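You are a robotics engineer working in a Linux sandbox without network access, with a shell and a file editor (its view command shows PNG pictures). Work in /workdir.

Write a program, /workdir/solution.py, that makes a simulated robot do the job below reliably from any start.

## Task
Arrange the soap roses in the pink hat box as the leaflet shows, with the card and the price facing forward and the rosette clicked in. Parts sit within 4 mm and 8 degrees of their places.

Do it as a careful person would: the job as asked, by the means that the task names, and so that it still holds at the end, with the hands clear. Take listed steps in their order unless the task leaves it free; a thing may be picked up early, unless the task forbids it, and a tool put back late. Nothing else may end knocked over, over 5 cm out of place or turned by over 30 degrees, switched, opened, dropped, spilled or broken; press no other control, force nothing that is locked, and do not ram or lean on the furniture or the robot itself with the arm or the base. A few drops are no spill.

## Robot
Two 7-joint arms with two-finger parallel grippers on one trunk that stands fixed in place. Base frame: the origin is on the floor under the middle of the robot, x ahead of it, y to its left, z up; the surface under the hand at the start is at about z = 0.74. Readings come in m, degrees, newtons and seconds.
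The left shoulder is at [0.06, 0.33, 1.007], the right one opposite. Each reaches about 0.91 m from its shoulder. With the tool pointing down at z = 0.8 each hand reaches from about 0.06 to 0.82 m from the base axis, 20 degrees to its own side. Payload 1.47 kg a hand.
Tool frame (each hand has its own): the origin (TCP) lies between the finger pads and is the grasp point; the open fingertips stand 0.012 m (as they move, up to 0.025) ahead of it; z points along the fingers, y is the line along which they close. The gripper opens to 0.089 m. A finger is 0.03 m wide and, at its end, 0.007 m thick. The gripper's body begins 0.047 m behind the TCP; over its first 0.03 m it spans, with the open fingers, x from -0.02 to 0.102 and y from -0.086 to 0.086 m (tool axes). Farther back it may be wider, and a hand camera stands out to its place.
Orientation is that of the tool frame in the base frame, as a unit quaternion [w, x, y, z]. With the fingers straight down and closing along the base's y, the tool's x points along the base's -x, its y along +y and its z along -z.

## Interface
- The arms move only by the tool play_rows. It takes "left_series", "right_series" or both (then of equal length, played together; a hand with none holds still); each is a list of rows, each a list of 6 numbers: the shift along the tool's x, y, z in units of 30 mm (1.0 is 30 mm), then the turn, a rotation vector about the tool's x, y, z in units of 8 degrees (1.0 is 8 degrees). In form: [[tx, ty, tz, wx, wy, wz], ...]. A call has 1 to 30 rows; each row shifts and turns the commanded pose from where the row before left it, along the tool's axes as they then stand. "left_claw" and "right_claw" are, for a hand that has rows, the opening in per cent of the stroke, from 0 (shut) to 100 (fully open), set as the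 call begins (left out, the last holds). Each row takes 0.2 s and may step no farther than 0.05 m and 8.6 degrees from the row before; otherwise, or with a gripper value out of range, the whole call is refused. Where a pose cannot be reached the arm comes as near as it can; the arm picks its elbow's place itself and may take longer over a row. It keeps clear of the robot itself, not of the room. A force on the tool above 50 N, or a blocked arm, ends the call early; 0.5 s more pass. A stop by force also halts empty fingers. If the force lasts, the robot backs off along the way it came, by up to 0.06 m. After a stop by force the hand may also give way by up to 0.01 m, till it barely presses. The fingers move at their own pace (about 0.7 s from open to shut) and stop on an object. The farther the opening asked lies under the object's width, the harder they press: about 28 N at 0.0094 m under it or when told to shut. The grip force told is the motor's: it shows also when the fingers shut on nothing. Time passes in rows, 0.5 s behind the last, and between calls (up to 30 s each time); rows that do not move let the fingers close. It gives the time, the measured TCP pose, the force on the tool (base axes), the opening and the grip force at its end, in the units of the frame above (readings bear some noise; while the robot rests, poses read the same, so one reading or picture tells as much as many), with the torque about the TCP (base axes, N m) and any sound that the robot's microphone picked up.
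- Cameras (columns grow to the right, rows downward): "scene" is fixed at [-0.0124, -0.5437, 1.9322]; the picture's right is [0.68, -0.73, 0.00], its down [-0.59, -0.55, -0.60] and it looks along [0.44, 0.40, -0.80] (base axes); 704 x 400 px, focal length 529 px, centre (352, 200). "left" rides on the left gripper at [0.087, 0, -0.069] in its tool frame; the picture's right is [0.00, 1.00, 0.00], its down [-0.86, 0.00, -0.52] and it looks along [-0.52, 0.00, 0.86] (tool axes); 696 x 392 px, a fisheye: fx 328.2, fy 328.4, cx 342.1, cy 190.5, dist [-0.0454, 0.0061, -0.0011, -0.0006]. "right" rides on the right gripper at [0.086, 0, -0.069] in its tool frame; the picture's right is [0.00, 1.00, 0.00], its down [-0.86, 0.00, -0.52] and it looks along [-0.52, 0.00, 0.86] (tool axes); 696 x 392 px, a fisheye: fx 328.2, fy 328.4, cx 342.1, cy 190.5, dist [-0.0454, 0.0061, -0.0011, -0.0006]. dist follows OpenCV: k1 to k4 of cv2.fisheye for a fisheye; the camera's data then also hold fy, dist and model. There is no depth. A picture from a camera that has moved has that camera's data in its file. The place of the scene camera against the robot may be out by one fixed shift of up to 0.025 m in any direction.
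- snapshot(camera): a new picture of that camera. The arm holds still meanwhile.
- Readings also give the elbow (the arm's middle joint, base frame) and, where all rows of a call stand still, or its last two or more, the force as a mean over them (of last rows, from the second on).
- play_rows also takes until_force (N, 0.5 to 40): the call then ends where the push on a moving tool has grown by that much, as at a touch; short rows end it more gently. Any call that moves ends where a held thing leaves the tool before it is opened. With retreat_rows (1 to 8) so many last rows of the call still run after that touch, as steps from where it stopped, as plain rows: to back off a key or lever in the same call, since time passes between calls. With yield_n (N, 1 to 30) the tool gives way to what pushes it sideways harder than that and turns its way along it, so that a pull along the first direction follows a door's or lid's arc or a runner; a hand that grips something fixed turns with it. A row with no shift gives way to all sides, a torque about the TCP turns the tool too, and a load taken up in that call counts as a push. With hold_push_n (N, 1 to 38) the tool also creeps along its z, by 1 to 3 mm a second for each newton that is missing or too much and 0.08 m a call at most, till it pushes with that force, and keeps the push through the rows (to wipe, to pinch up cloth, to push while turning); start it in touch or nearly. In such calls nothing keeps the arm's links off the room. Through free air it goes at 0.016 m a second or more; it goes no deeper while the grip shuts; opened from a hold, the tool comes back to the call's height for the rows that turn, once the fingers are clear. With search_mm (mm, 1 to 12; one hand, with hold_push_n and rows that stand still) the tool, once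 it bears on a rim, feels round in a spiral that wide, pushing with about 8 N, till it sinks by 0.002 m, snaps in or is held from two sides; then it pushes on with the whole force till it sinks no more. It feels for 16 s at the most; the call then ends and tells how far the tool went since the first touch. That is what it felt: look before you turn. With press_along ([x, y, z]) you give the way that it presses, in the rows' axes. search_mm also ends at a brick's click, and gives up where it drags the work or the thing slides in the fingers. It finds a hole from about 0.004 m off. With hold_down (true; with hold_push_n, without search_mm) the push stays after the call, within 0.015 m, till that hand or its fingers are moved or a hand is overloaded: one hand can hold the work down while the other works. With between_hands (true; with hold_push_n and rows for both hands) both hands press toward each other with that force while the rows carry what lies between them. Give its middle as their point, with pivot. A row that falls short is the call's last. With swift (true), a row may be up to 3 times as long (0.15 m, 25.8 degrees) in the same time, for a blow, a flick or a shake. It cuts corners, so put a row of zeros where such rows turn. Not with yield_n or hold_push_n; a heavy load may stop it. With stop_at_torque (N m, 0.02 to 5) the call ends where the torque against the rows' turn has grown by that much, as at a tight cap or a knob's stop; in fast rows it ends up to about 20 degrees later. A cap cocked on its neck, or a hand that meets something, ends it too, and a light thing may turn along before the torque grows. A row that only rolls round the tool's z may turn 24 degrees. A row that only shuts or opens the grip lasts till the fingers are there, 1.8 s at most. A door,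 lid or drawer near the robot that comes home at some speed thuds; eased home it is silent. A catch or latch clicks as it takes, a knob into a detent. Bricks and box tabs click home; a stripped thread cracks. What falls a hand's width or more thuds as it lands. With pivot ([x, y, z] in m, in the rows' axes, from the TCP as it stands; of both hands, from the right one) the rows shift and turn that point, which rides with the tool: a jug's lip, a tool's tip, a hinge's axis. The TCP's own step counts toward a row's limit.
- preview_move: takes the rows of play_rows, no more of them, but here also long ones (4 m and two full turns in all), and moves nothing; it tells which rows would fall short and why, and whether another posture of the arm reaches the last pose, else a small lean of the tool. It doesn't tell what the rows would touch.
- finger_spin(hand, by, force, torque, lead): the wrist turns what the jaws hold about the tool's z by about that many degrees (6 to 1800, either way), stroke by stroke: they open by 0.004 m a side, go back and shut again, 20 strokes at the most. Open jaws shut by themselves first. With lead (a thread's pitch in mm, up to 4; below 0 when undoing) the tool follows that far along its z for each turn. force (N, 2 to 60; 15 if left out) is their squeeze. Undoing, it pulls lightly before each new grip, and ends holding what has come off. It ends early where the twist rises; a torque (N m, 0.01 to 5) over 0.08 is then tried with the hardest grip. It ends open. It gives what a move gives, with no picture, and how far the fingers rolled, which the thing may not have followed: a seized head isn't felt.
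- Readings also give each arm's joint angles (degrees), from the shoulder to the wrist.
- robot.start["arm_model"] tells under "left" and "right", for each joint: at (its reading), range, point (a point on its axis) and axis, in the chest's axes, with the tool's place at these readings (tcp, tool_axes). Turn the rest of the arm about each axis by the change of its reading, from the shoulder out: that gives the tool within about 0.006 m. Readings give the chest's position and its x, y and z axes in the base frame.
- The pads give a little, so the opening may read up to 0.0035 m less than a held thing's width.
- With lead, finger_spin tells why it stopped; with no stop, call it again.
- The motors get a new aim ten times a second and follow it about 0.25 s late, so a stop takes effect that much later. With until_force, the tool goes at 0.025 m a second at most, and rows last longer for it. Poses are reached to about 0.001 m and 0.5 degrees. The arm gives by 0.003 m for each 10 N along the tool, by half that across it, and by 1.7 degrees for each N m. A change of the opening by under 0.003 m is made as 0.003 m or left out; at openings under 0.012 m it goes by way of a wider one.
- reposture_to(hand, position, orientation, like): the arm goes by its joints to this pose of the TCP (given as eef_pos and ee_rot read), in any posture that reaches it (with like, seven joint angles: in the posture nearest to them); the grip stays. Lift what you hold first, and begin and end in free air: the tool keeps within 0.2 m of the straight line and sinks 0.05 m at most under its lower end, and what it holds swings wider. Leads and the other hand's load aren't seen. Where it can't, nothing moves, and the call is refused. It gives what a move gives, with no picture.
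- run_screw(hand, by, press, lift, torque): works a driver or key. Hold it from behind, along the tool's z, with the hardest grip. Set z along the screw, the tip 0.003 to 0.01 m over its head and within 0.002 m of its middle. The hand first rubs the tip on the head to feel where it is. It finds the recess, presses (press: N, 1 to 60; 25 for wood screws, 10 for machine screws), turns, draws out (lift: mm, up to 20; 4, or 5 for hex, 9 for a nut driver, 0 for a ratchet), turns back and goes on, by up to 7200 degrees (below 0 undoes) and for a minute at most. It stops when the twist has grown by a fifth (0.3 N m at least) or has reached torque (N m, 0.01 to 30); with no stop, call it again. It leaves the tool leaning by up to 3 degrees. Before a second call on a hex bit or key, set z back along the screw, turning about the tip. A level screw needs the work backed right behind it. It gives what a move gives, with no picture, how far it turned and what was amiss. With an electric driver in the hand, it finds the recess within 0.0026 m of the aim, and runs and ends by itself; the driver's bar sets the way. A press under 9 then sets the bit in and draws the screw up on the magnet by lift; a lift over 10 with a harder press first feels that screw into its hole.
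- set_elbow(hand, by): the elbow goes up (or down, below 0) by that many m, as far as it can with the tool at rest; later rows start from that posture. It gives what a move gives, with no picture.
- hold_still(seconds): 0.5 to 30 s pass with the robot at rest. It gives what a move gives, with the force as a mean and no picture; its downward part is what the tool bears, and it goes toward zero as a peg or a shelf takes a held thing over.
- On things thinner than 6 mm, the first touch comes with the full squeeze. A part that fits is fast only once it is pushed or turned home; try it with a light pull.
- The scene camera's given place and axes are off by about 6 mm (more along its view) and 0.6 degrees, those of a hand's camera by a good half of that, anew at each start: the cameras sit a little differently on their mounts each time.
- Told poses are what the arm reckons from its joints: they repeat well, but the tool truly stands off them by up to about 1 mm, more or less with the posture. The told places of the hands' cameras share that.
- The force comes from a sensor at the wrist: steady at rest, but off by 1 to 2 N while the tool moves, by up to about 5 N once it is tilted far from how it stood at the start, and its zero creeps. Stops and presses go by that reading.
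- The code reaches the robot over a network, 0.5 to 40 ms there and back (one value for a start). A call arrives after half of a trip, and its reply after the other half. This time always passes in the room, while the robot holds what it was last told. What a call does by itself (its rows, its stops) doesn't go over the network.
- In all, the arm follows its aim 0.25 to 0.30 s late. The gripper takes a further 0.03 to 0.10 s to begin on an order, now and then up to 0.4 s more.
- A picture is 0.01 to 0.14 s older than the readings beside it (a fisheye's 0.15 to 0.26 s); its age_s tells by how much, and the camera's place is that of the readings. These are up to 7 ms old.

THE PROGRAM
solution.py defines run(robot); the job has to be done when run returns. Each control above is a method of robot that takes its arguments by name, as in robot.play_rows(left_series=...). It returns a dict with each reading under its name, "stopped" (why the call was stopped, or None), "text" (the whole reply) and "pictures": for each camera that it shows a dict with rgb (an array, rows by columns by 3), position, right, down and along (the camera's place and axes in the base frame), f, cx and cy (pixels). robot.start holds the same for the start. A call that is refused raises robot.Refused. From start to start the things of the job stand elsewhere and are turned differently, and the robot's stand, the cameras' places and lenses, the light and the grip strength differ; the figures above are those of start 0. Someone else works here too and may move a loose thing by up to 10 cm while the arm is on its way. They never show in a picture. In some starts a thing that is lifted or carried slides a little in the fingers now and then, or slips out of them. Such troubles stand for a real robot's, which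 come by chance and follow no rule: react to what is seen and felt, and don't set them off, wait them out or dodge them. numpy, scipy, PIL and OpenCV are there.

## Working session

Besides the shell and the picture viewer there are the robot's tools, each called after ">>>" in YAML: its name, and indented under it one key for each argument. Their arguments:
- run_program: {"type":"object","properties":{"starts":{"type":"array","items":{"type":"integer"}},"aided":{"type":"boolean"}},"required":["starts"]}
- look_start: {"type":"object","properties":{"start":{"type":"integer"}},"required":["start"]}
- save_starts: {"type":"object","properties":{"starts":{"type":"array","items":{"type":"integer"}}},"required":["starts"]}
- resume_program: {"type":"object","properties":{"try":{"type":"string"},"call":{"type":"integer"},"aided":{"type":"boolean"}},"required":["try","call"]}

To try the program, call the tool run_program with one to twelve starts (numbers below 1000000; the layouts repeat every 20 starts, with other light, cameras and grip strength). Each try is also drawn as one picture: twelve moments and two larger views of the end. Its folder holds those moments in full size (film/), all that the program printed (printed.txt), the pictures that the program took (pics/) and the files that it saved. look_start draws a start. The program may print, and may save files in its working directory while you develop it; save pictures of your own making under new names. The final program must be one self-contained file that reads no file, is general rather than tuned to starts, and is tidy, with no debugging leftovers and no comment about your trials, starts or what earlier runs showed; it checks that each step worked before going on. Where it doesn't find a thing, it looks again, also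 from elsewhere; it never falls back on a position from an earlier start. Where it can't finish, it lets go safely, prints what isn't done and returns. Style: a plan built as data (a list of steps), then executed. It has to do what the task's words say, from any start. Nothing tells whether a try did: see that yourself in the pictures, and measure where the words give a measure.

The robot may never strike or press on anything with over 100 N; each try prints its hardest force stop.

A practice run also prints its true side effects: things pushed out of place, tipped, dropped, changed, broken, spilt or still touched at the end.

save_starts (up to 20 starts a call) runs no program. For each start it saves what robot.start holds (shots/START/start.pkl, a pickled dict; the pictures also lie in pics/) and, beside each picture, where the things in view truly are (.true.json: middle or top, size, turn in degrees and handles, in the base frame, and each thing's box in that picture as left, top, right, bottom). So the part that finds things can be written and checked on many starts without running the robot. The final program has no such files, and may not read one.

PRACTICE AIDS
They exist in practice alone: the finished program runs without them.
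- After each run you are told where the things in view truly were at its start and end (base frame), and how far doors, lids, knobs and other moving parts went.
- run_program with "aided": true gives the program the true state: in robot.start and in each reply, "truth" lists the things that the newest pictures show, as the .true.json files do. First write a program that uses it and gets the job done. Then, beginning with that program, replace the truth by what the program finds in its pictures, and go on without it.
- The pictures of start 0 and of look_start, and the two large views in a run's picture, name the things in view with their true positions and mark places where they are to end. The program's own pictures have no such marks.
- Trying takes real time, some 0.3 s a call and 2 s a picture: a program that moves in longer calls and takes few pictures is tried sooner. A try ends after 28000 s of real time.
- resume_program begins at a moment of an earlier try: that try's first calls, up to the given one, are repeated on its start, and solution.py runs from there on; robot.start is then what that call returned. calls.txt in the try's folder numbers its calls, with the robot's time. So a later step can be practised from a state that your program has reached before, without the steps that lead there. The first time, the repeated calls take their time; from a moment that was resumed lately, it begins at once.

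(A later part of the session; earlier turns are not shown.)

```bash
cd /workdir; cat src/10_geo.py src/15_const.py src/17_things.py src/20_pic.py src/25_fit.py
```

```text
import itertools
from collections import Counter
from contextlib import contextmanager, suppress
from dataclasses import dataclass, replace
from functools import cache, cached_property

import cv2
import numpy as np
from numpy.linalg import inv as inverse
from scipy import ndimage
from scipy.optimize import least_squares
from scipy.spatial.distance import cdist
from scipy.spatial.transform import Rotation

X, Y, Z = np.eye(3)


# ---------------------------------------------------------------- geometry

def norm(v):
    return np.linalg.norm(v, axis=-1)


def unit(v):
    v = np.asarray(v, float)
    return v / (norm(v)[..., None] + 1e-12)


def heading(degrees):
    a = np.radians(degrees)
    return np.stack([np.cos(a), np.sin(a), np.zeros_like(a)], -1)


def azimuth(v):
    return np.degrees(np.arctan2(v[..., 1], v[..., 0]))


def wrap(degrees, period=360):
    return (degrees + period / 2) % period - period / 2


def angle(a, b):
    return np.degrees(np.arccos(np.clip((unit(a) * unit(b)).sum(-1), -1, 1)))


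def turn(axis, degrees):
    return Rotation.from_rotvec(unit(axis) * np.radians(degrees)).as_matrix()


def axes(z, x):
    """The rotation with this z axis whose x axis is nearest to the given one."""
    z = unit(z)
    x = unit(x - z * (z @ x))
    return np.column_stack([x, np.cross(z, x), z])


def frame(p=(0, 0, 0), R=np.eye(3)):
    T = np.eye(4)
    T[:3, :3], T[:3, 3] = R, p
    return T


def carry(T, points):
    """Points given in the frame T (or in each of many frames), in the outer frame."""
    points = np.asarray(points, float)
    if T.ndim == 2:
        return points @ T[:3, :3].T + T[:3, 3]
    return points @ np.swapaxes(T[:, :3, :3], 1, 2) + T[:, None, :3, 3]


def shifted(T, by):
    T = T.copy()
    T[..., :3, 3] += by
    return T


def nudged(T, x):
    """T shifted by x[:3] and turned by the rotation vector x[3:], both in its own axes."""
    return T @ frame(x[:3], Rotation.from_rotvec(x[3:6]).as_matrix())


def apart(A, B):
    """The angle in degrees between two frames, or between each of many."""
    return np.degrees(np.arccos(np.clip(((A[..., :3, :3] * B[..., :3, :3]).sum((-1, -2)) - 1) / 2, -1, 1)))


def spins(count):
    return np.array([frame(R=turn(Z, 360 * k / count)) for k in range(count)])


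def ring(radius, count, z=0.0, first=0.0):
    return radius * heading(first + np.arange(count) * 360 / count) + z * Z


def sphere(count):
    """Directions spread evenly all round."""
    z = np.linspace(-1, 1, count + 2)[1:-1]
    return np.sqrt(1 - z ** 2)[:, None] * heading(137.508 * np.arange(count)) + z[:, None] * Z


def grid(*ranges):
    return np.array(list(itertools.product(*ranges)), float)


class Kinematics:
    """Forward and inverse kinematics of one arm, for many poses at once."""

    def __init__(self, model, chest):
        self.at = np.radians(model['at'])
        self.low, self.high = np.radians(model['range']).T + np.radians([[8], [-8]])
        self.low[3], self.high[3] = np.radians([24, 150])
        self.points = np.array(model['point']) + chest
        self.axes = unit(model['axis'])
        self.cross = np.array([np.cross(np.eye(3), a) for a in self.axes])
        tool_axes = Rotation.from_matrix(np.array(model['tool_axes']).T).as_matrix()
        self.tool = frame(np.array(model['tcp']) + chest, tool_axes)
        self.shoulder = self.points[0]

    def forward(self, q):
        """The tool's poses, the joints' axes and a point on each of them."""
        n = len(q)
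        T = np.tile(np.eye(4), (n, 1, 1))
        R, t = T[:, :3, :3], T[:, :3, 3]
        directions, points = np.empty((n, 7, 3)), np.empty((n, 7, 3))
        for j, K in enumerate(self.cross):
            directions[:, j], points[:, j] = R @ self.axes[j], R @ self.points[j] + t
            a = (q[:, j] - self.at[j])[:, None, None]
            R = R @ (np.eye(3) + np.sin(a) * K + (1 - np.cos(a)) * (K @ K))
            t = points[:, j] - R @ self.points[j]
        T[:, :3, :3], T[:, :3, 3] = R, t
        return T @ self.tool, directions, points

    def follow(self, poses, q, swing=None, steps=20):
        """Joint angles for the poses, reached from q, and which of them are reached."""
        for step in range(steps):
            T, directions, points = self.forward(q)
            spin = Rotation.from_matrix(poses[:, :3, :3] @ np.swapaxes(T[:, :3, :3], 1, 2))
            error = np.c_[poses[:, :3, 3] - T[:, :3, 3], 0.25 * spin.as_rotvec()]
            J = np.concatenate([np.cross(directions, T[:, None, :3, 3] - points), 0.25 * directions], 2)
            pull = np.zeros_like(q)
            if swing is not None and step < steps - 10:
                pull[:, 2] = 0.5 * (swing - q[:, 2])
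            ease = np.where((q <= self.low) | (q >= self.high), 0.05, 1.0) * [1, 1, 0.5, 1, 1, 1, 1]
            Jw = J * ease[:, :, None]
            rest = error - np.einsum('nji,nj->ni', J, pull)
            move = Jw @ np.linalg.solve(np.swapaxes(J, 1, 2) @ Jw + 2e-5 * np.eye(6), rest[:, :, None])
            move = move[:, :, 0] + pull
            move /= np.maximum(1, np.abs(move).max(1, keepdims=True) / 0.4)
            q = np.clip(q + move, self.low, self.high)
        return q, norm(error) < 0.001

    def solve(self, poses):
        """Joint angles for the poses, with the elbow as high as may be, and which are reached."""
        poses = np.asarray(poses).reshape(-1, 4, 4)
        best, done = np.zeros((len(poses), 7)), np.zeros(len(poses), bool)
        wrist = poses[:, :3, 3] - 0.25 * poses[:, :3, 2] - self.shoulder
        for swing in np.radians([0, 35, -35]):
            todo = np.flatnonzero(~done & (norm(wrist) < 0.76))
            if not len(todo):
                break
            q = np.tile(np.radians([0.0, 10, 0, 95, 0, 85, 0]), (len(todo), 1))
            q[:, 0] = -np.sign(self.shoulder[1]) * np.radians(azimuth(wrist[todo]))
            T, directions, _ = self.forward(q)
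            E = np.swapaxes(T[:, :3, :3], 1, 2) @ poses[todo, :3, :3]
            twist = np.arctan2(E[:, 1, 0] - E[:, 0, 1], E[:, 0, 0] + E[:, 1, 1])
            q[:, 6] = twist * np.sign((directions[:, 6] * T[:, :3, 2]).sum(1))
            best[todo], done[todo] = self.follow(poses[todo], q, swing, 32)
        return best, done
# ---------------------------------------------------------------- the things' measures (m)

TABLE, RACKS = 0.74, 0.034

# The box's frame: origin in the middle of the foam's top, x to the box's front, z up.
FOAM = TABLE + 0.070
BOX_RADIUS, RIM = 0.0985, 0.012
OUTER_HOLES = ring(0.0775, 10)
KEY_TOP = 0.010
SOCKET = np.array([0.1048, -0.0397, 0.006])
POCKET = np.array([0.1000, 0.0467, 0.006])

# The riser's frame: origin in the middle of its top, x to one of its holes.
RISER_RADIUS, RISER_HEIGHT, TUBE = 0.0515, 0.028, 0.030
INNER_HOLES = ring(0.037, 5)

STROKE = 0.089
CAMERA = frame([0.0865, 0, -0.069], axes([-0.517, 0, 0.856], Y))


def reach(width):
    """How far the fingertips stand ahead of the TCP at this opening."""
    return np.sqrt(0.055 ** 2 - (width / 2 - 0.009) ** 2) - 0.030


def finger_blocks(width):
    """Both fingers as blocks in the tool frame, each given by its ranges in x, y and z."""
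    pad, tip = width / 2, reach(width)
    one = [[(-0.016, 0.016), (pad, pad + 0.007), (tip - 0.012, tip)],
           [(-0.016, 0.016), (pad, pad + 0.013), (tip - 0.043, tip - 0.012)],
           [(-0.011, 0.011), (pad, pad + 0.027), (tip - 0.058, tip - 0.040)],
           [(-0.009, 0.009), (0.01, max(pad + 0.045, 0.07)), (-0.062, tip - 0.055)]]
    return one + [[x, (-y[1], -y[0]), z] for x, y, z in one]
# ---------------------------------------------------------------- the things' shapes
# A loose thing's z axis points to the end that goes into its place, its x axis out of its face.

def lathe(*profile):
    """The corners of a convex body round the z axis, from its radii and their heights."""
    return np.concatenate([ring(radius, 12, z) for radius, z in profile])


@dataclass
class Coat:
    """Convex bodies of one colour. Pixels of the hiding colours tell nothing about them."""
    colour: str
    bodies: list
    weight: float = 1.0
    hiding: tuple = ()


@dataclass
class Solid:
    """A block with these half sizes; with two of them, a cylinder's radius and half height."""
    pose: np.ndarray
    half: tuple

    def distance(self, points):
        p = np.abs((points - self.pose[:3, 3]) @ self.pose[:3, :3])
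        if len(self.half) == 2:
            p = np.stack([np.hypot(p[..., 0], p[..., 1]), p[..., 2]], -1)
        p = p - self.half
        return norm(np.maximum(p, 0)) + np.minimum(p.max(-1), 0)

    def balls(self, pose):
        """Spheres that fill it, in the frame in which its thing has this pose."""
        half = np.r_[self.half[0], self.half][-3:]
        radius = max(half.min(), 0.005)
        filling = balls(radius, *[np.linspace(-1, 1, int(np.ceil(h / radius))) * max(h - radius, 0) for h in half])
        return carry_balls(pose @ self.pose, filling)


def rod(radius, low, high):
    return Solid(frame((low + high) / 2 * Z), (radius, (high - low) / 2))


def block(*ranges):
    return Solid(frame(np.mean(ranges, 1)), tuple(np.ptp(ranges, axis=1) / 2))


def balls(radius, *ranges):
    """Spheres on a grid, each a row of x, y, z and radius."""
    return grid(*ranges, [radius])


def carry_balls(T, spheres):
    return np.c_[carry(T, spheres[:, :3]), spheres[:, 3]]


STEM = [lathe((0.0025, 0.0), (0.0025, 0.0395), (0.0012, 0.041)), lathe((0.0026, 0.002), (0.0055, -0.004))]
HEAD = [lathe((0.008, -0.008), (0.0165, -0.014), (0.0195, -0.023), (0.0185, -0.034), (0.013, -0.040))]
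POST = [grid([-0.0027, 0.014], [-0.0045, 0.0045], [-0.005, 0.005]), lathe((0.003, 0.005), (0.003, 0.0205), (0.0014, 0.0225))]
SATIN = [lathe((0.016, 0.0125), (0.0246, 0.019), (0.0246, 0.0255), (0.013, 0.032))[:, ::-1] - 0.0055 * Z]
CARD = [grid([-0.001, 0.001], [-0.028, 0.028], [-0.019, 0.019])]
STICK = [lathe((0.0013, 0.022), (0.0013, 0.095))]
PRICE = [grid([-0.0008, 0.0008], [-0.021, 0.021], [-0.014, 0.028])]
TAB = [grid([-0.0008, 0.0008], [-0.015, 0.015], [0.028, 0.058])]

SOLIDS = {
    'box': [rod(BOX_RADIUS + 0.002, TABLE - FOAM, RIM), block((0.095, 0.114), (-0.05, -0.03), (-0.022, 0.006)),
            block((0.088, 0.106), (0.027, 0.066), (-0.022, 0.006))],
    'riser': [rod(RISER_RADIUS, -RISER_HEIGHT, 0), rod(0.008, 0, TUBE)],
    'rose': [rod(0.02, -0.039, -0.008), rod(0.003, -0.008, 0.041)],
    'rosette': [Solid(frame([0.023, 0, -0.0055], axes(X, Z)), (0.024, 0.008)), block((-0.003, 0.015), (-0.005, 0.005), (-0.005, 0.022))],
    'price': [block((-0.001, 0.001), (-0.021, 0.021), (-0.014, 0.058))],
    'card': [block((-0.001, 0.001), (-0.028, 0.028), (-0.019, 0.019)), rod(0.002, 0.019, 0.097)],
}

# The two wooden boards that the parts come on: their holes as seen from above, and their bodies.
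PLATE = block((-0.131, 0.131), (-0.1, 0.1), (0, 0.008))
RACK_ROWS, RACK_HOLES = 0.0673 * np.array([1.5, 0.5, -0.5, -1.5]), 0.0673 * np.array([-1, 0, 1])
RACK_BARS = [block((x - 0.0155, x + 0.0155), (-0.093, 0.093), (0, RACKS)) for x in RACK_ROWS]
HOLDERS = np.array([[0.030, -0.065, 0], [-0.035, -0.062, 0], [-0.094, -0.061, 0]])
BOARDS = [(grid(RACK_ROWS, RACK_HOLES, [0]), [PLATE, *RACK_BARS]),
          (np.r_[grid(RACK_ROWS[:1], RACK_HOLES, [0]), HOLDERS],
           [PLATE, RACK_BARS[0], *[Solid(frame(at + RACKS / 2 * Z), (0.009, y, RACKS / 2)) for at, y in zip(HOLDERS, (0.009, 0.02, 0.009))]])]


@dataclass(eq=False)
class Thing:
    kind: str
    pose: np.ndarray
    colour: str = ''
    score: float = 0.0
    place: object = None
    retries: int = 0
    held: str = ''

    @property
    def at(self):
        return self.pose[:3, 3]

    @property
    def upright(self):
        return self.kind == 'riser' or self.pose[2, 2] < -0.9

    @property
    def name(self):
        return f'{self.colour} {self.kind}'.strip()

    @property
    def solids(self):
        return [Solid(self.pose @ solid.pose, solid.half) for solid in SOLIDS[self.kind]]

    @property
    def coats(self):
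        if self.kind == 'rose' and self.held == 'head':
            return [Coat('stem', STEM)]
        if self.kind == 'rose' and (self.held or self.upright):
            return [Coat(self.colour, HEAD, 0.15)]
        if self.kind == 'rose':
            return [Coat('stem', STEM, 1.0, (self.colour,)), Coat(self.colour, HEAD, 0.25, ('stem',))]
        if self.kind == 'rosette':
            bodies = [body * [1, 0.7 if self.held else 1, 1] for body in POST + SATIN]
            return [Coat('satin' if self.held else 'post', bodies[:2]), Coat('satin', bodies, 0.6)]
        if self.kind == 'card' and self.held:
            return [Coat('white', CARD, 0.02, ('satin',)), Coat('line', STICK)]
        return [Coat('white', CARD if self.kind == 'card' else PRICE + TAB if self.held else PRICE, hiding=('satin',))]
# ---------------------------------------------------------------- pictures

def ramp(x, low, high):
    """0 at low, 1 at high, straight in between."""
    return np.clip((x - low) / (high - low), 0, 1)


def band(x, low, high, soft):
    return ramp(x, low - soft, low + soft) * ramp(x, high + soft, high - soft)


# Each takes a pixel's brightness, red and blue (logarithms, the wood's being 0) and gives 0 to 1.
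COLOURS = {
    'wood': lambda l, r, b: band(r + 0.5 * b + 0.08 * l, -0.06, 0.15, 0.02) * band(b, -0.3, 0.15, 0.02) * ramp(l, -1.7, -1.4),
    'green': lambda l, r, b: ramp(-r - 0.5 * np.maximum(b, 0), 0.12, 0.42) * ramp(b, 0.3, 0.2),
    'stem': lambda l, r, b: ramp(-r, 0.12, 0.42) * ramp(-b, 0.01, 0.11),
    'foam': lambda l, r, b: ramp(-r, 0.3, 0.45) * band(b, -0.1, 0.2, 0.04),
    'cream': lambda l, r, b: ramp(0.4 * b - r - 0.11 * l, 0.1, 0.16) * band(r, -0.33, 0.04, 0.03) * band(b, -0.1, 0.4, 0.04),
    'pink': lambda l, r, b: ramp(b, 0.2, 0.45) * ramp(r, 0.1, 0.3) * ramp(r - b, 0.45, 0.2),
    'red': lambda l, r, b: ramp(r, 0.35, 0.7) * ramp(r - b, 0.2, 0.45) * ramp(b, 0.0, 0.15),
    'satin': lambda l, r, b: ramp(b, 0.15, 0.4) * ramp(r + b, 0.35, 0.75),
    'paper': lambda l, r, b: ramp(b, 0.08, 0.2) * ramp(r - b, 0.5, 0.3) * ramp(l, -1.3, -1.0),
    'white': lambda l, r, b: ramp(b - r, 0.07, 0.16) * ramp(r + b, 0.34, 0.24) * ramp(r + b, -0.16, -0.08) * ramp(l, -1.3, -1.0),
    'hole': lambda l, r, b: ramp(cv2.morphologyEx(l, cv2.MORPH_BLACKHAT, disc(7)), 0.25, 0.7) * ramp(r, -0.2, -0.1),
    'dark': lambda l, r, b: ramp(l, -0.95, -1.25) * ramp(r + 0.11 * l, 0, -0.06),
    'box': lambda l, r, b: band(r, -0.07, 0.3, 0.05) * band(b, 0.2, 0.48, 0.05),
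}


class Camera:
    """What is learnt about a hand's camera: how it sits on its mount, how far its arm's readings are off, how it shows the wood."""

    def __init__(self):
        self.offset, self.shift = np.eye(4), np.zeros(3)
        self.wood = None


class Picture:
    """A fisheye picture with its place, and maps of how well each pixel fits the job's colours."""

    def __init__(self, data, camera, opening):
        self.rgb, self.camera, self.opening = data['rgb'], camera, opening
        self.maps = {}
        told = np.column_stack([data['right'], data['down'], data['along']])
        self.told = frame(data['position'], Rotation.from_matrix(told).as_matrix())
        self.focal, self.centre = np.array([data['f'], data['fy']]), np.array([data['cx'], data['cy']])
        self.lens = np.r_[data['dist'][::-1], 1]
        self.size = np.array(self.rgb.shape[1::-1])

    @property
    def pose(self):
        return shifted(self.told, self.camera.shift) @ self.camera.offset

    @property
    def eye(self):
        return self.pose[:3, 3]

    def project(self, points, pose=None):
        pose = self.pose if pose is None else pose
        v = (points - pose[:3, 3]) @ pose[:3, :3]
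        r = np.hypot(v[..., 0], v[..., 1]) + 1e-12
        theta = np.minimum(np.arctan2(r, v[..., 2]), 1.6)
        return v[..., :2] * (theta * np.polyval(self.lens, theta ** 2) / r)[..., None] * self.focal + self.centre

    def rays(self, pixels):
        xy = (np.asarray(pixels, float) - self.centre) / self.focal
        r = theta = norm(xy) + 1e-12
        for _ in range(6):
            theta = r / np.polyval(self.lens, np.minimum(theta, 1.6) ** 2)
        v = np.concatenate([xy * (np.sin(theta) / r)[..., None], np.cos(theta)[..., None]], -1)
        return v @ self.pose[:3, :3].T

    def on_level(self, pixels, z):
        rays = self.rays(pixels)
        return self.eye + rays * ((z - self.eye[2]) / np.minimum(rays[..., 2], -1e-3))[..., None]

    def read(self, image, points):
        """The image's values where the points show; 0 outside of it."""
        pixels = self.project(points).astype(np.float32).reshape(-1, 2)
        count = len(pixels)
        if not count:
            return np.zeros(points.shape[:-1] + image.shape[2:])
        pixels = np.resize(pixels, (-(-count // 500), 500, 2))
        values = cv2.remap(image, pixels, None, cv2.INTER_LINEAR)
        return values.reshape(-1, *image.shape[2:])[:count].reshape(*points.shape[:-1], *image.shape[2:])

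    @property
    def raw_tones(self):
        """Per pixel the logarithms of brightness, red over green and blue over green."""
        r, g, b = np.log(cv2.GaussianBlur(self.rgb.astype(np.float32), (0, 0), 0.8) + 6).transpose(2, 0, 1)
        return np.dstack([np.maximum(np.maximum(r, g), b), r - g, b - g])

    @property
    def tones(self):
        return self.raw_tones - self.camera.wood

    @cached_property
    def seen(self):
        """1 where the pixel shows the room, 0 at the own fingers and the picture's edges."""
        seen = np.zeros(self.rgb.shape[:2], np.float32)
        cv2.circle(seen, tuple(self.centre.astype(int).tolist()), 325, 1.0, -1)
        seen[:3], seen[-32:] = 0, 0
        for block in finger_blocks(self.opening):
            corners = self.project(grid(*block), CAMERA @ self.camera.offset)
            cv2.fillConvexPoly(seen, cv2.convexHull(corners.astype(np.int32)), 0.0)
        return cv2.erode(seen, np.ones((11, 11)))

    @cached_property
    def bare(self):
        """1 where nothing but wood shows."""
        return cv2.GaussianBlur(self.map('wood'), (0, 0), 1.2)

    def map(self, colour):
        if colour not in self.maps:
            self.maps[colour] = (255 * COLOURS[colour](*self.tones.transpose(2, 0, 1)) * self.seen).astype(np.uint8)
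        return self.maps[colour] / np.float32(255)


def learn_wood(camera, pictures):
    """Takes the commonest colour on the table as the camera's reference."""
    table = grid(np.arange(0.25, 0.75, 0.01), np.arange(-0.45, 0.55, 0.01), [TABLE])
    tones = np.concatenate([p.read(p.raw_tones, table) for p in pictures])
    tones = tones[tones[:, 0] > np.log(60)]
    wood = np.median(tones, 0)
    for _ in range(4):
        wood = np.median(tones[norm(tones[:, 1:] - wood[1:]) < 0.12], 0)
    camera.wood = wood.astype(np.float32)
# ---------------------------------------------------------------- fitting shapes to pictures

class Patch:
    """The part of a picture around a point, as a pinhole camera aimed at it would show it, with its rows along a given way."""

    def __init__(self, picture, centre, along, half, coats, step):
        self.picture, self.step, self.middle = picture, step, round(half / step)
        self.depth = norm(centre - picture.eye)
        view = frame(picture.eye, axes(centre - picture.eye, along))
        self.view = inverse(view)
        self.points = carry(view, level_grid(self.depth * Z, half, step).swapaxes(0, 1))
        self.shown = [self.shade(coat.colour) for coat in coats]
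        self.other = [(1 - shown) * (1 - np.max([self.shade(c) for c in ('dark', *coat.hiding)], 0)) * self.read(picture.seen)
                      for coat, shown in zip(coats, self.shown)]
        self.gain = [shown - other for shown, other in zip(self.shown, self.other)]

    def read(self, image):
        return self.picture.read(image, self.points)

    def shade(self, colour):
        return {'post': self.pale_satin, 'line': self.lines}.get(colour, lambda: self.read(self.picture.map(colour)))()

    def lines(self):
        """Where a thin line of any colour runs along the rows."""
        light = np.sqrt(self.read(self.picture.rgb) / self.read(self.picture.rgb).mean(dtype=np.float32))
        light = cv2.GaussianBlur(light, (0, 0), 0.003 / self.step, sigmaY=0.0004 / self.step)
        above, below = [light - np.roll(light, round(by / self.step), 0) for by in (0.003, -0.003)]
        return ramp(np.sqrt(np.maximum((above * below).sum(-1), 0)), 0.01, 0.14) * self.read(self.picture.seen)

    def pale_satin(self):
        satin, depth = self.shade('satin'), self.read(self.picture.tones)[..., 1:].sum(-1)
        usual = np.percentile(depth[satin > 0.9], 60) if (satin > 0.9).any() else 0
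        pale = satin * ramp(depth, 0.93 * usual, 0.8 * usual).astype(np.float32)
        return cv2.morphologyEx(pale, cv2.MORPH_OPEN, disc(0.0015 / self.step))

    def project(self, poses, points):
        v = carry(self.view @ poses, points)
        return v[..., :2] / np.maximum(v[..., 2:], 0.01) * self.depth / self.step + self.middle

    def cover(self, image, poses, bodies):
        """For each pose the image's sum (mm^2) over what the bodies cover."""
        corners = [self.project(poses, body) for body in bodies]
        every = np.concatenate(corners, 1)
        low = np.clip(every.min(1) - 1, 0, len(image) - 1).astype(int)
        high = np.clip(every.max(1) + 2, low + 1, len(image)).astype(int)
        corners = [np.round((c - low[:, None]) * 16).astype(np.int32) for c in corners]
        sums = np.zeros(len(poses))
        for k, ((left, top), (right, bottom)) in enumerate(zip(low, high)):
            mask = np.zeros((bottom - top, right - left), np.uint8)
            for c in corners:
                cv2.fillConvexPoly(mask, cv2.convexHull(c[k]), 1, shift=4)
            sums[k] = cv2.mean(image[top:bottom, left:right], mask)[0] * cv2.countNonZero(mask)
        return sums * (1000 * self.step) ** 2


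def search(score, count, rounds, size=40):
    """The point near the origin with the highest score, by random trials that narrow down."""
    random = np.random.default_rng(0)
    weights = np.log(size // 4 + 0.5) - np.log(np.arange(1, size // 4 + 1))
    weights /= weights.sum()
    mean, covariance = np.zeros(count), np.eye(count)
    for _ in range(rounds):
        steps = random.standard_normal((size // 2, count)) @ np.linalg.cholesky(covariance).T
        steps = np.r_[steps, -steps]
        best = steps[np.argsort(-score(mean + steps))[:len(weights)]]
        mean = mean + weights @ best
        covariance = 0.5 * covariance + 0.5 * (best.T * weights) @ best + 1e-8 * np.eye(count)
    return mean


def nudges(x):
    T = np.tile(np.eye(4), (len(x), 1, 1))
    T[:, :3, :3], T[:, :3, 3] = Rotation.from_rotvec(x[:, 3:]).as_matrix(), x[:, :3]
    return T


class Sight:
    """A shape and the parts of some pictures where it is expected."""

    def __init__(self, coats, pictures, pose, margin=0.02, step=0.0005):
        self.coats = coats
        corners = np.concatenate([body for coat in coats for body in coat.bodies])
        middle = (corners.min(0) + corners.max(0)) / 2
        half = norm(corners - middle).max() + margin
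        self.patches = [Patch(picture, carry(pose, middle), pose[:3, 2], half, coats, step) for picture in pictures]

    def sums(self, layer, poses):
        return np.array([[patch.cover(image, poses, coat.bodies) for coat, image in zip(self.coats, getattr(patch, layer))]
                         for patch in self.patches])

    def score(self, poses):
        return np.array([coat.weight for coat in self.coats]) @ self.sums('gain', poses).sum(0)

    def fit(self, pose, slack, about=None, rounds=22):
        """The best pose near the given one; slack tells how far it may be off along and about the axes of a frame."""
        about = pose if about is None else about
        free, inner = np.diag(slack)[np.flatnonzero(slack)], inverse(about) @ pose
        x = search(lambda x: self.score(about @ nudges(x @ free) @ inner) - 2 * (x ** 2).sum(1), len(free), rounds)
        return nudged(about, x @ free) @ inner

    def match(self, pose):
        """For each picture and coat, the share of its area in sight that has the right colour."""
        shown, other = self.sums('shown', pose[None])[..., 0], self.sums('other', pose[None])[..., 0]
        return (shown + 2) / (shown + other + 4)
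```

```bash
cd /workdir; cat src/30_find.py src/32_loose.py src/40_scene.py
```

```text
# ---------------------------------------------------------------- finding things

def level_grid(centre, half, step):
    offsets = np.arange(-round(half / step), round(half / step) + 1) * step
    return centre + offsets[:, None, None] * X + offsets[None, :, None] * Y


def table_grid(z, step):
    x, y = np.arange(0.17, 0.95, step), np.arange(-0.62, 0.62, step)
    return x[:, None, None] * X + y[None, :, None] * Y + z * Z


def disc(radius, hollow=-1.0):
    """A round mask; its measures are in cells."""
    n = int(np.ceil(radius))
    r = np.hypot(*np.mgrid[-n:n + 1, -n:n + 1])
    return ((r <= radius) & (r > hollow)).astype(np.uint8)


def spread(image, mask):
    return cv2.filter2D(image.astype(np.float32), -1, mask / mask.sum())


def peaks(score, least, gap):
    """The cells where the score is highest within so many cells, best first."""
    cells = np.argwhere((score >= cv2.dilate(score, disc(gap))) & (score > least))
    kept = []
    for cell in sorted(cells.tolist(), key=lambda c: -score[c[0], c[1]]):
        if all(np.hypot(cell[0] - k[0], cell[1] - k[1]) > gap for k in kept):
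            kept.append(tuple(cell))
    return kept


def vote(pictures, colour, points):
    """How well the points have this colour in the pictures that show them, near and steep views first."""
    total, weights = 0.0, 1e-3
    for picture in pictures:
        sight = picture.eye - points
        weight = (np.maximum(sight[..., 2], 0) * 0.3 / (sight ** 2).sum(-1)) ** 2
        total = total + weight * picture.read(picture.map(colour), points)
        weights = weights + weight * picture.read(picture.seen, points)
    return total / weights


def find_holes(picture, centre, half, colour='green'):
    """The pixels of the middles of the holes in a surface of this colour on the level of centre."""
    step = 0.0005
    points = level_grid(centre, half, step)
    light = picture.read(picture.tones, points)[..., 0].copy()
    surface = picture.read(picture.map(colour), points)
    around = cv2.morphologyEx(light, cv2.MORPH_CLOSE, disc(0.007 / step))
    around = np.minimum(around, spread(light * surface, disc(16, 12)) / (spread(surface, disc(16, 12)) + 1e-3) + 0.08)
    count, labels, stats, middles = cv2.connectedComponentsWithStats((light < around - 0.24).astype(np.uint8))
    rim = spread(surface, disc(0.0062 / step, 0.0045 / step))
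    found = []
    for (_, _, w, h, area), (j, i) in zip(stats[1:], middles[1:]):
        if 130 < area < 360 and area > 0.62 * w * h and max(w, h) < 1.35 * min(w, h) and rim[round(i), round(j)] > 0.8:
            found.append(points[0, 0] + step * (i * X + j * Y))
    return picture.project(np.reshape(found, (-1, 3)))


def pair_holes(picture, pixels, holes, within):
    """Which of the holes show at which of the pixels."""
    if not len(pixels):
        return np.zeros(0, int), pixels
    gaps = norm(np.cross(picture.rays(pixels)[None], (holes - picture.eye)[:, None]))
    near = gaps.min(1) < within
    return np.flatnonzero(near), pixels[gaps.argmin(1)[near]]


def ring_of_holes(spots, holes, pose, within):
    """The level pose near the given one that lays most of the holes on the spots, turned as little as may be."""
    radius, pitch = norm(holes[0]), 360 / len(holes)
    best, most = None, 0
    for a, b in itertools.permutations(spots[:24], 2):
        half = norm(b - a) / 2
        if 0.25 * radius < half < 0.97 * radius:
            centre = (a + b) / 2 + np.cross(Z, unit(b - a)) * np.sqrt(radius ** 2 - half ** 2)
            swing = wrap(azimuth(a - centre) - azimuth(pose[:3, 0]), pitch)
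            trial = frame(centre, turn(Z, azimuth(pose[:3, 0]) + swing))
            hits = ramp(norm(carry(trial, holes)[:, None] - spots[None]).min(1), 0.006, 0.002).sum()
            if hits > most and norm(centre - pose[:3, 3]) < within:
                best, most = trial, hits
    return best, most


def fit_holes(sightings, holes, pose, slack):
    """Refines a pose by the holes' pixels in each picture; slack tells how far it may give in each way."""
    pairs = []
    for within in (0.008, 0.003):
        pairs = [(p, *pair_holes(p, pixels, carry(pose, holes), within)) for p, pixels in sightings]

        def misfit(x):
            placed = carry(nudged(pose, x * slack), holes)
            return np.concatenate([(p.project(placed[k]) - pixels).ravel() for p, k, pixels in pairs] + [0.4 * x])

        pose = nudged(pose, least_squares(misfit, np.zeros(6), loss='soft_l1').x * slack)
    return pose, sum(len(k) for _, k, _ in pairs)


def fit_ring(pictures, holes, pose, slack, within=0.03):
    """The pose of a ring of holes near the given pose and the number of sightings that bear it out."""
    sightings = [(p, find_holes(p, pose[:3, 3], norm(holes[0]) + within + 0.01)) for p in pictures]
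    trials = [ring_of_holes(p.on_level(pixels, pose[2, 3]), holes, pose, within) for p, pixels in sightings]
    best, most = max(trials, key=lambda trial: trial[1])
    return fit_holes(sightings, holes, best, slack) if most > 2.5 else (pose, 0)


def nearest_views(pictures, point, count):
    shown = [p for p in pictures if p.read(p.seen, point + ring(0.02, 6)).mean() > 0.8]
    return sorted(shown, key=lambda p: norm(p.eye - point))[:count]


def box_front(pictures, box):
    """Of the ten ways to lay the ring of holes, the one with the price's pocket and the socket in place."""
    pocket = POCKET + grid([-0.003, 0.003], [-0.01, 0, 0.01, 0.016], [0])
    scores, trials = [], [box @ frame(R=turn(Z, 36 * k)) for k in range(10)]
    for trial in trials:
        socket = carry(trial, SOCKET + np.r_[[0 * Z], ring(0.0065, 6)])
        dips = [np.median(light[1:]) - light[0] for p in pictures if p.read(p.seen, socket).min() > 0.9
                for light in [p.read(p.tones, socket)[:, 0]]]
        scores.append(vote(pictures, 'box', carry(trial, pocket)).mean() + np.mean(np.clip(dips or [0], 0, 0.7)))
    return trials[int(np.argmax(scores))]


def find_box(pictures):
    points = table_grid(FOAM, 0.006)
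    foam = vote(pictures, 'foam', points)
    score = spread(foam, disc(15, 10)) - spread(foam, disc(22, 18))
    for cell in peaks(score, 0.2, 15)[:3]:
        views = nearest_views(pictures, points[cell], 4)
        if views:
            box, count = fit_ring(views, OUTER_HOLES, frame(points[cell]), [0.02, 0.02, 0.001, 0, 0, 0.3], 0.04)
            if count >= 6:
                return box_front(views, box)
    return None


def find_riser(pictures, box):
    points = table_grid(TABLE + RISER_HEIGHT + 0.004, 0.004)
    foam = vote(pictures, 'foam', points)
    score = spread(foam, disc(12, 4)) - spread(foam, disc(18, 15))
    score[norm((points - box[:3, 3])[..., :2]) < BOX_RADIUS + 0.03] = 0
    spots = [(points[cell], 0.03) for cell in peaks(score, 0.3, 12)[:3]] + [(carry(box, (RISER_HEIGHT + 0.006) * Z), 0.07)]
    for spot, within in spots:
        views = nearest_views(pictures, spot, 4)
        if views:
            riser, count = fit_ring(views, INNER_HOLES, frame(spot), [0.02, 0.02, 0.01, 0.05, 0.05, 0.3], within)
            if count >= 4:
                return riser
    return None


def calibrate(camera, pictures, box):
    """Learns how a camera sits on its mount from the box's holes; gives where it sees the box, if the pictures agree."""
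    sightings = [(p, find_holes(p, box[:3, 3], 0.1)) for p in pictures]
    slack = np.r_[0.02, 0.02, 0.003, 0, 0, 0.2, [0.008] * 3, [0.015] * 3]
    x = np.zeros(12)
    for within in (0.015, 0.004):
        holes = carry(nudged(box, x * slack), OUTER_HOLES)
        pairs = [(p, *pair_holes(p, pixels, holes, within)) for p, pixels in sightings]

        def misfit(x):
            placed, offset = carry(nudged(box, x * slack), OUTER_HOLES), nudged(np.eye(4), (x * slack)[6:])
            return np.concatenate([(p.project(placed[k], p.told @ offset) - pixels).ravel()
                                   for p, k, pixels in pairs] + [x])

        x = least_squares(misfit, x, loss='soft_l1').x
        camera.offset = nudged(np.eye(4), (x * slack)[6:])
    agree = sum(len(k) >= 5 for _, k, _ in pairs) >= 4 and np.std(misfit(x)[:-12]) < 1
    return nudged(box, x * slack)[:3, 3] if agree else None
def emptiness(pictures, points):
    """0 to 1: how surely some picture shows the bare table through the points."""
    best = np.zeros(points.shape[:-1], np.float32)
    for picture in pictures:
        sight = points - picture.eye
        behind = picture.eye + sight * ((TABLE - picture.eye[2]) / np.minimum(sight[..., 2:], -1e-3))
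        on_table = (behind[..., 0] > 0.2) & (behind[..., 0] < 0.98) & (np.abs(behind[..., 1] + 0.1) < 0.69)
        best = np.maximum(best, picture.read(picture.bare, points) * on_table)
    return best


def blobs(pictures, colour, z, radius):
    """The middles of round patches of this colour at this height, with their scores."""
    step = 0.004
    points = table_grid(z, step)
    shade = vote(pictures, colour, points)
    score = spread(shade, disc(0.7 * radius / step)) - 0.8 * spread(shade, disc(1.6 * radius / step, 1.25 * radius / step))
    return [(points[cell], score[cell]) for cell in peaks(score, 0.3, 1.2 * radius / step)]


def head_near(pictures, colour, guess):
    """The middle of a rose's head near the guess, at whatever height, and how well the pictures agree on it."""
    steps = np.arange(-0.021, 0.022, 0.003)
    points = grid(guess[0] + steps, guess[1] + steps, TABLE + np.arange(0.016, 0.1, 0.003))
    scores = []
    for picture in pictures:
        radius, shade = 0.018 * picture.focal[0] / norm(guess - picture.eye), picture.map(colour)
        inside = spread(np.maximum(shade, 0.6 * picture.map('stem')), disc(0.9 * radius))
        scores.append(picture.read(inside - 0.6 * spread(shade, disc(1.4 * radius, 1.1 * radius)), points))
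    best = np.argmax(np.sum(scores, 0) - 0.08 * ramp(np.abs(points[:, 2] - TABLE - 0.02), 0, 0.02))
    return points[best], np.median(np.array(scores)[:, best])


def stem_from(pictures, head):
    """The pose of the rose with this head that shows most stem, and how much."""
    ways = sphere(5000)
    ways = ways[head[2] + 0.062 * ways[:, 2] > TABLE]
    stems = head + np.r_[0.022:0.063:0.004, 0.069, 0.074][:, None] * ways[:, None]
    scores = []
    for picture in pictures:
        shade = picture.map('stem')
        ridges = picture.read(cv2.GaussianBlur(shade, (0, 0), 1.0) - cv2.morphologyEx(shade, cv2.MORPH_OPEN, disc(10)), stems)
        scores.append(ridges[:, :-2].mean(1) - 0.15 * ridges[:, -2:].mean(1))
    best = np.sum(scores, 0).argmax()
    return frame(head + 0.025 * ways[best], axes(ways[best], Z + 1e-3 * X)), np.median(np.array(scores)[:, best])


def lying_rose(pictures, colour, guess):
    head, roundness = head_near(pictures, colour, guess)
    pose, stem = stem_from(pictures, head)
    free = 0.5 + 0.5 * emptiness(pictures, head + ring(0.035, 12)).mean()
    return Thing('rose', pose, colour, max(roundness, 0) * ramp(stem, 0.05, 0.5) * free)


def find_roses(pictures, colour):
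    guesses = []
    for head, _ in blobs(pictures, colour, TABLE + 0.022, 0.019) + blobs(pictures, colour, TABLE + 0.05, 0.019):
        if all(norm((head - other)[:2]) > 0.015 for other in guesses):
            guesses.append(head)
    found = [lying_rose(views, colour, head) for head in guesses if (views := nearest_views(pictures, head, 4))]
    for head, score in blobs(pictures, colour, TABLE + 0.075, 0.019):
        inside, beside, under = [emptiness(pictures, head + ring(r, 12, z)).mean() for r, z in ((0.01, 0), (0.03, 0), (0.014, -0.036))]
        found.append(Thing('rose', frame(head - 0.026 * Z, axes(-Z, X)), colour, (score + 1 - inside) / 2 * beside * under))
    return found


def find_rosette(pictures):
    found = []
    for middle, score in blobs(pictures, 'satin', TABLE + 0.02, 0.023):
        score *= vote(pictures, 'pink', middle + ring(0.012, 12)).mean() * emptiness(pictures, middle + ring(0.04, 12)).mean()
        if score > 0.2 and (views := nearest_views(pictures, middle, 4)):
            score *= 1 - 0.8 * ramp(stem_from(views, middle)[1], 0.2, 0.5)
        found.append(Thing('rosette', frame(middle + 0.022 * Z, axes(X, -Z)), score=score))
    return found


def find_sheets(pictures, kind, z, width):
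    """The upright sheets of paper with this width and their middle at this height."""
    step = 0.0025
    points, fronts = table_grid(z, step), heading(np.arange(90, 270, 10.0))
    shade, cells = vote(pictures, 'paper', points), level_grid(0, width, step)
    scores = []
    for front in fronts:
        ahead, aside = np.abs(cells @ front), np.abs(cells @ np.cross(Z, front)) / width
        scores.append(spread(shade, (ahead < 0.002) & (aside < 0.45))
                      - spread(shade, (np.abs(ahead - 0.01) < 0.003) & (aside < 0.45))
                      - spread(shade, (ahead < 0.002) & (np.abs(aside - 0.72) < 0.15)) / 2)
    best, way = np.max(scores, 0), np.argmax(scores, 0)
    found = []
    for cell in peaks(best, 0.25, 0.02 / step):
        pose = frame(points[cell], axes(-Z, fronts[way[cell]]))
        face = grid([0], np.array([-0.35, 0, 0.35]) * width, [-0.008, 0, 0.008])
        beside = np.r_[face + 0.02 * X, face - 0.02 * X, face - 0.035 * Z]
        score = best[cell] * emptiness(pictures, carry(pose, beside)).mean() ** 2
        found.append(Thing(kind, pose, score=score * vote(pictures, 'paper', carry(pose, face)).mean()))
    return found


def find_boards(pictures, standing):
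    """The bodies of the wooden boards, found by their holes and by the things that stand in them."""
    step = 0.002
    points = table_grid(TABLE + RACKS - 0.002, step)
    spots = cv2.dilate(vote(pictures, 'hole', points).astype(np.float32), disc(1))
    for thing in standing:
        spots = np.maximum(spots, ramp(norm((points - thing.at)[..., :2]), 0.01, 0.003))
    bodies = []
    for holes, parts in BOARDS:
        turns = [turn(Z, degrees) for degrees in range(-15, 16)]
        scores = (sum(np.roll(spots, -cell, (0, 1)) for cell in np.round((holes @ R.T)[:, :2] / step).astype(int)) for R in turns)
        best, cell, k = max((score.max(), score.argmax(), k) for k, score in enumerate(scores))
        if best > 0.4 * len(holes):
            pose = frame(np.r_[points.reshape(-1, 3)[cell, :2], TABLE], turns[k])
            bodies += [Solid(pose @ part.pose, part.half) for part in parts]
            spots = spots * (bodies[-len(parts)].distance(points) > RACKS)
    return bodies
# ---------------------------------------------------------------- the bench

CELL, WALL, FAR = 0.006, 0.6, 0.08


class Scene:
    """The known things, and the heights of all the rest on the bench."""

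    def __init__(self):
        self.things, self.boards = [], []
        self.floor = table_grid(TABLE, CELL)
        self.set_heights(np.clip(1.8 * (self.floor[..., 0] - 0.76), 0.13, 0.3))

    def forget(self, thing):
        self.things = [other for other in self.things if other is not thing or other.kind == 'box']

    def set_heights(self, heights):
        free = np.arange(68) * CELL >= (heights * (self.floor[..., 0] > 0.25))[..., None]
        self.field = ((ndimage.distance_transform_edt(free) - 0.5) * CELL).astype(np.float32)

    def learn_heights(self, pictures):
        """Carves away what shows bare table; tall things are taken to lean back like the leaflet."""
        solid = emptiness(pictures, self.floor + 0.008 * Z) < 0.7
        for part in [part for thing in self.things for part in thing.solids]:
            solid &= part.distance(self.floor + (part.pose[2, 3] - TABLE) * Z) > 0.014
        solid &= (self.floor[..., 0] > 0.25) & (self.floor[..., 1] < WALL - 0.03)
        solid = ndimage.binary_opening(solid, np.ones((3, 3)))
        labels, count = ndimage.label(solid)
        heights = np.zeros(solid.shape)
        for z in np.arange(0.016, 0.2, 0.008):
            heights[solid] = z
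            solid[solid] = emptiness(pictures, self.floor[solid] + z * Z) < 0.7
        heights = ndimage.grey_closing(np.minimum(heights, 0.11), 5)
        for label in np.unique(labels[solid]):
            if (solid & (labels == label)).sum() > 30:
                behind = np.cumsum(np.maximum.accumulate(labels == label, 0), 0) * CELL
                heights = np.maximum(heights, np.minimum(1.8 * behind, 0.3))
                if behind.any(0).sum() * CELL > 0.3:
                    slope = 1.8 * (behind.max(1, keepdims=True) + CELL)
                    heights = np.where(behind > 0, np.minimum(heights, slope), heights)
        self.set_heights(heights)

    def distance(self, points, ignore=()):
        """How far each point is from everything but the ignored things, as far as that is near."""
        cells = (points - self.floor[0, 0]).T / CELL
        gaps = np.min([ndimage.map_coordinates(self.field, cells, order=1, mode='nearest'),
                       points[:, 2] - TABLE, WALL - points[:, 1]], 0)
        for part in self.boards + [part for thing in self.things if thing not in ignore for part in thing.solids]:
            near = np.flatnonzero(cdist(points, part.pose[None, :3, 3])[:, 0] < norm(np.array(part.half)) + FAR)
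            gaps[near] = np.minimum(gaps[near], part.distance(points[near]))
        return gaps
```

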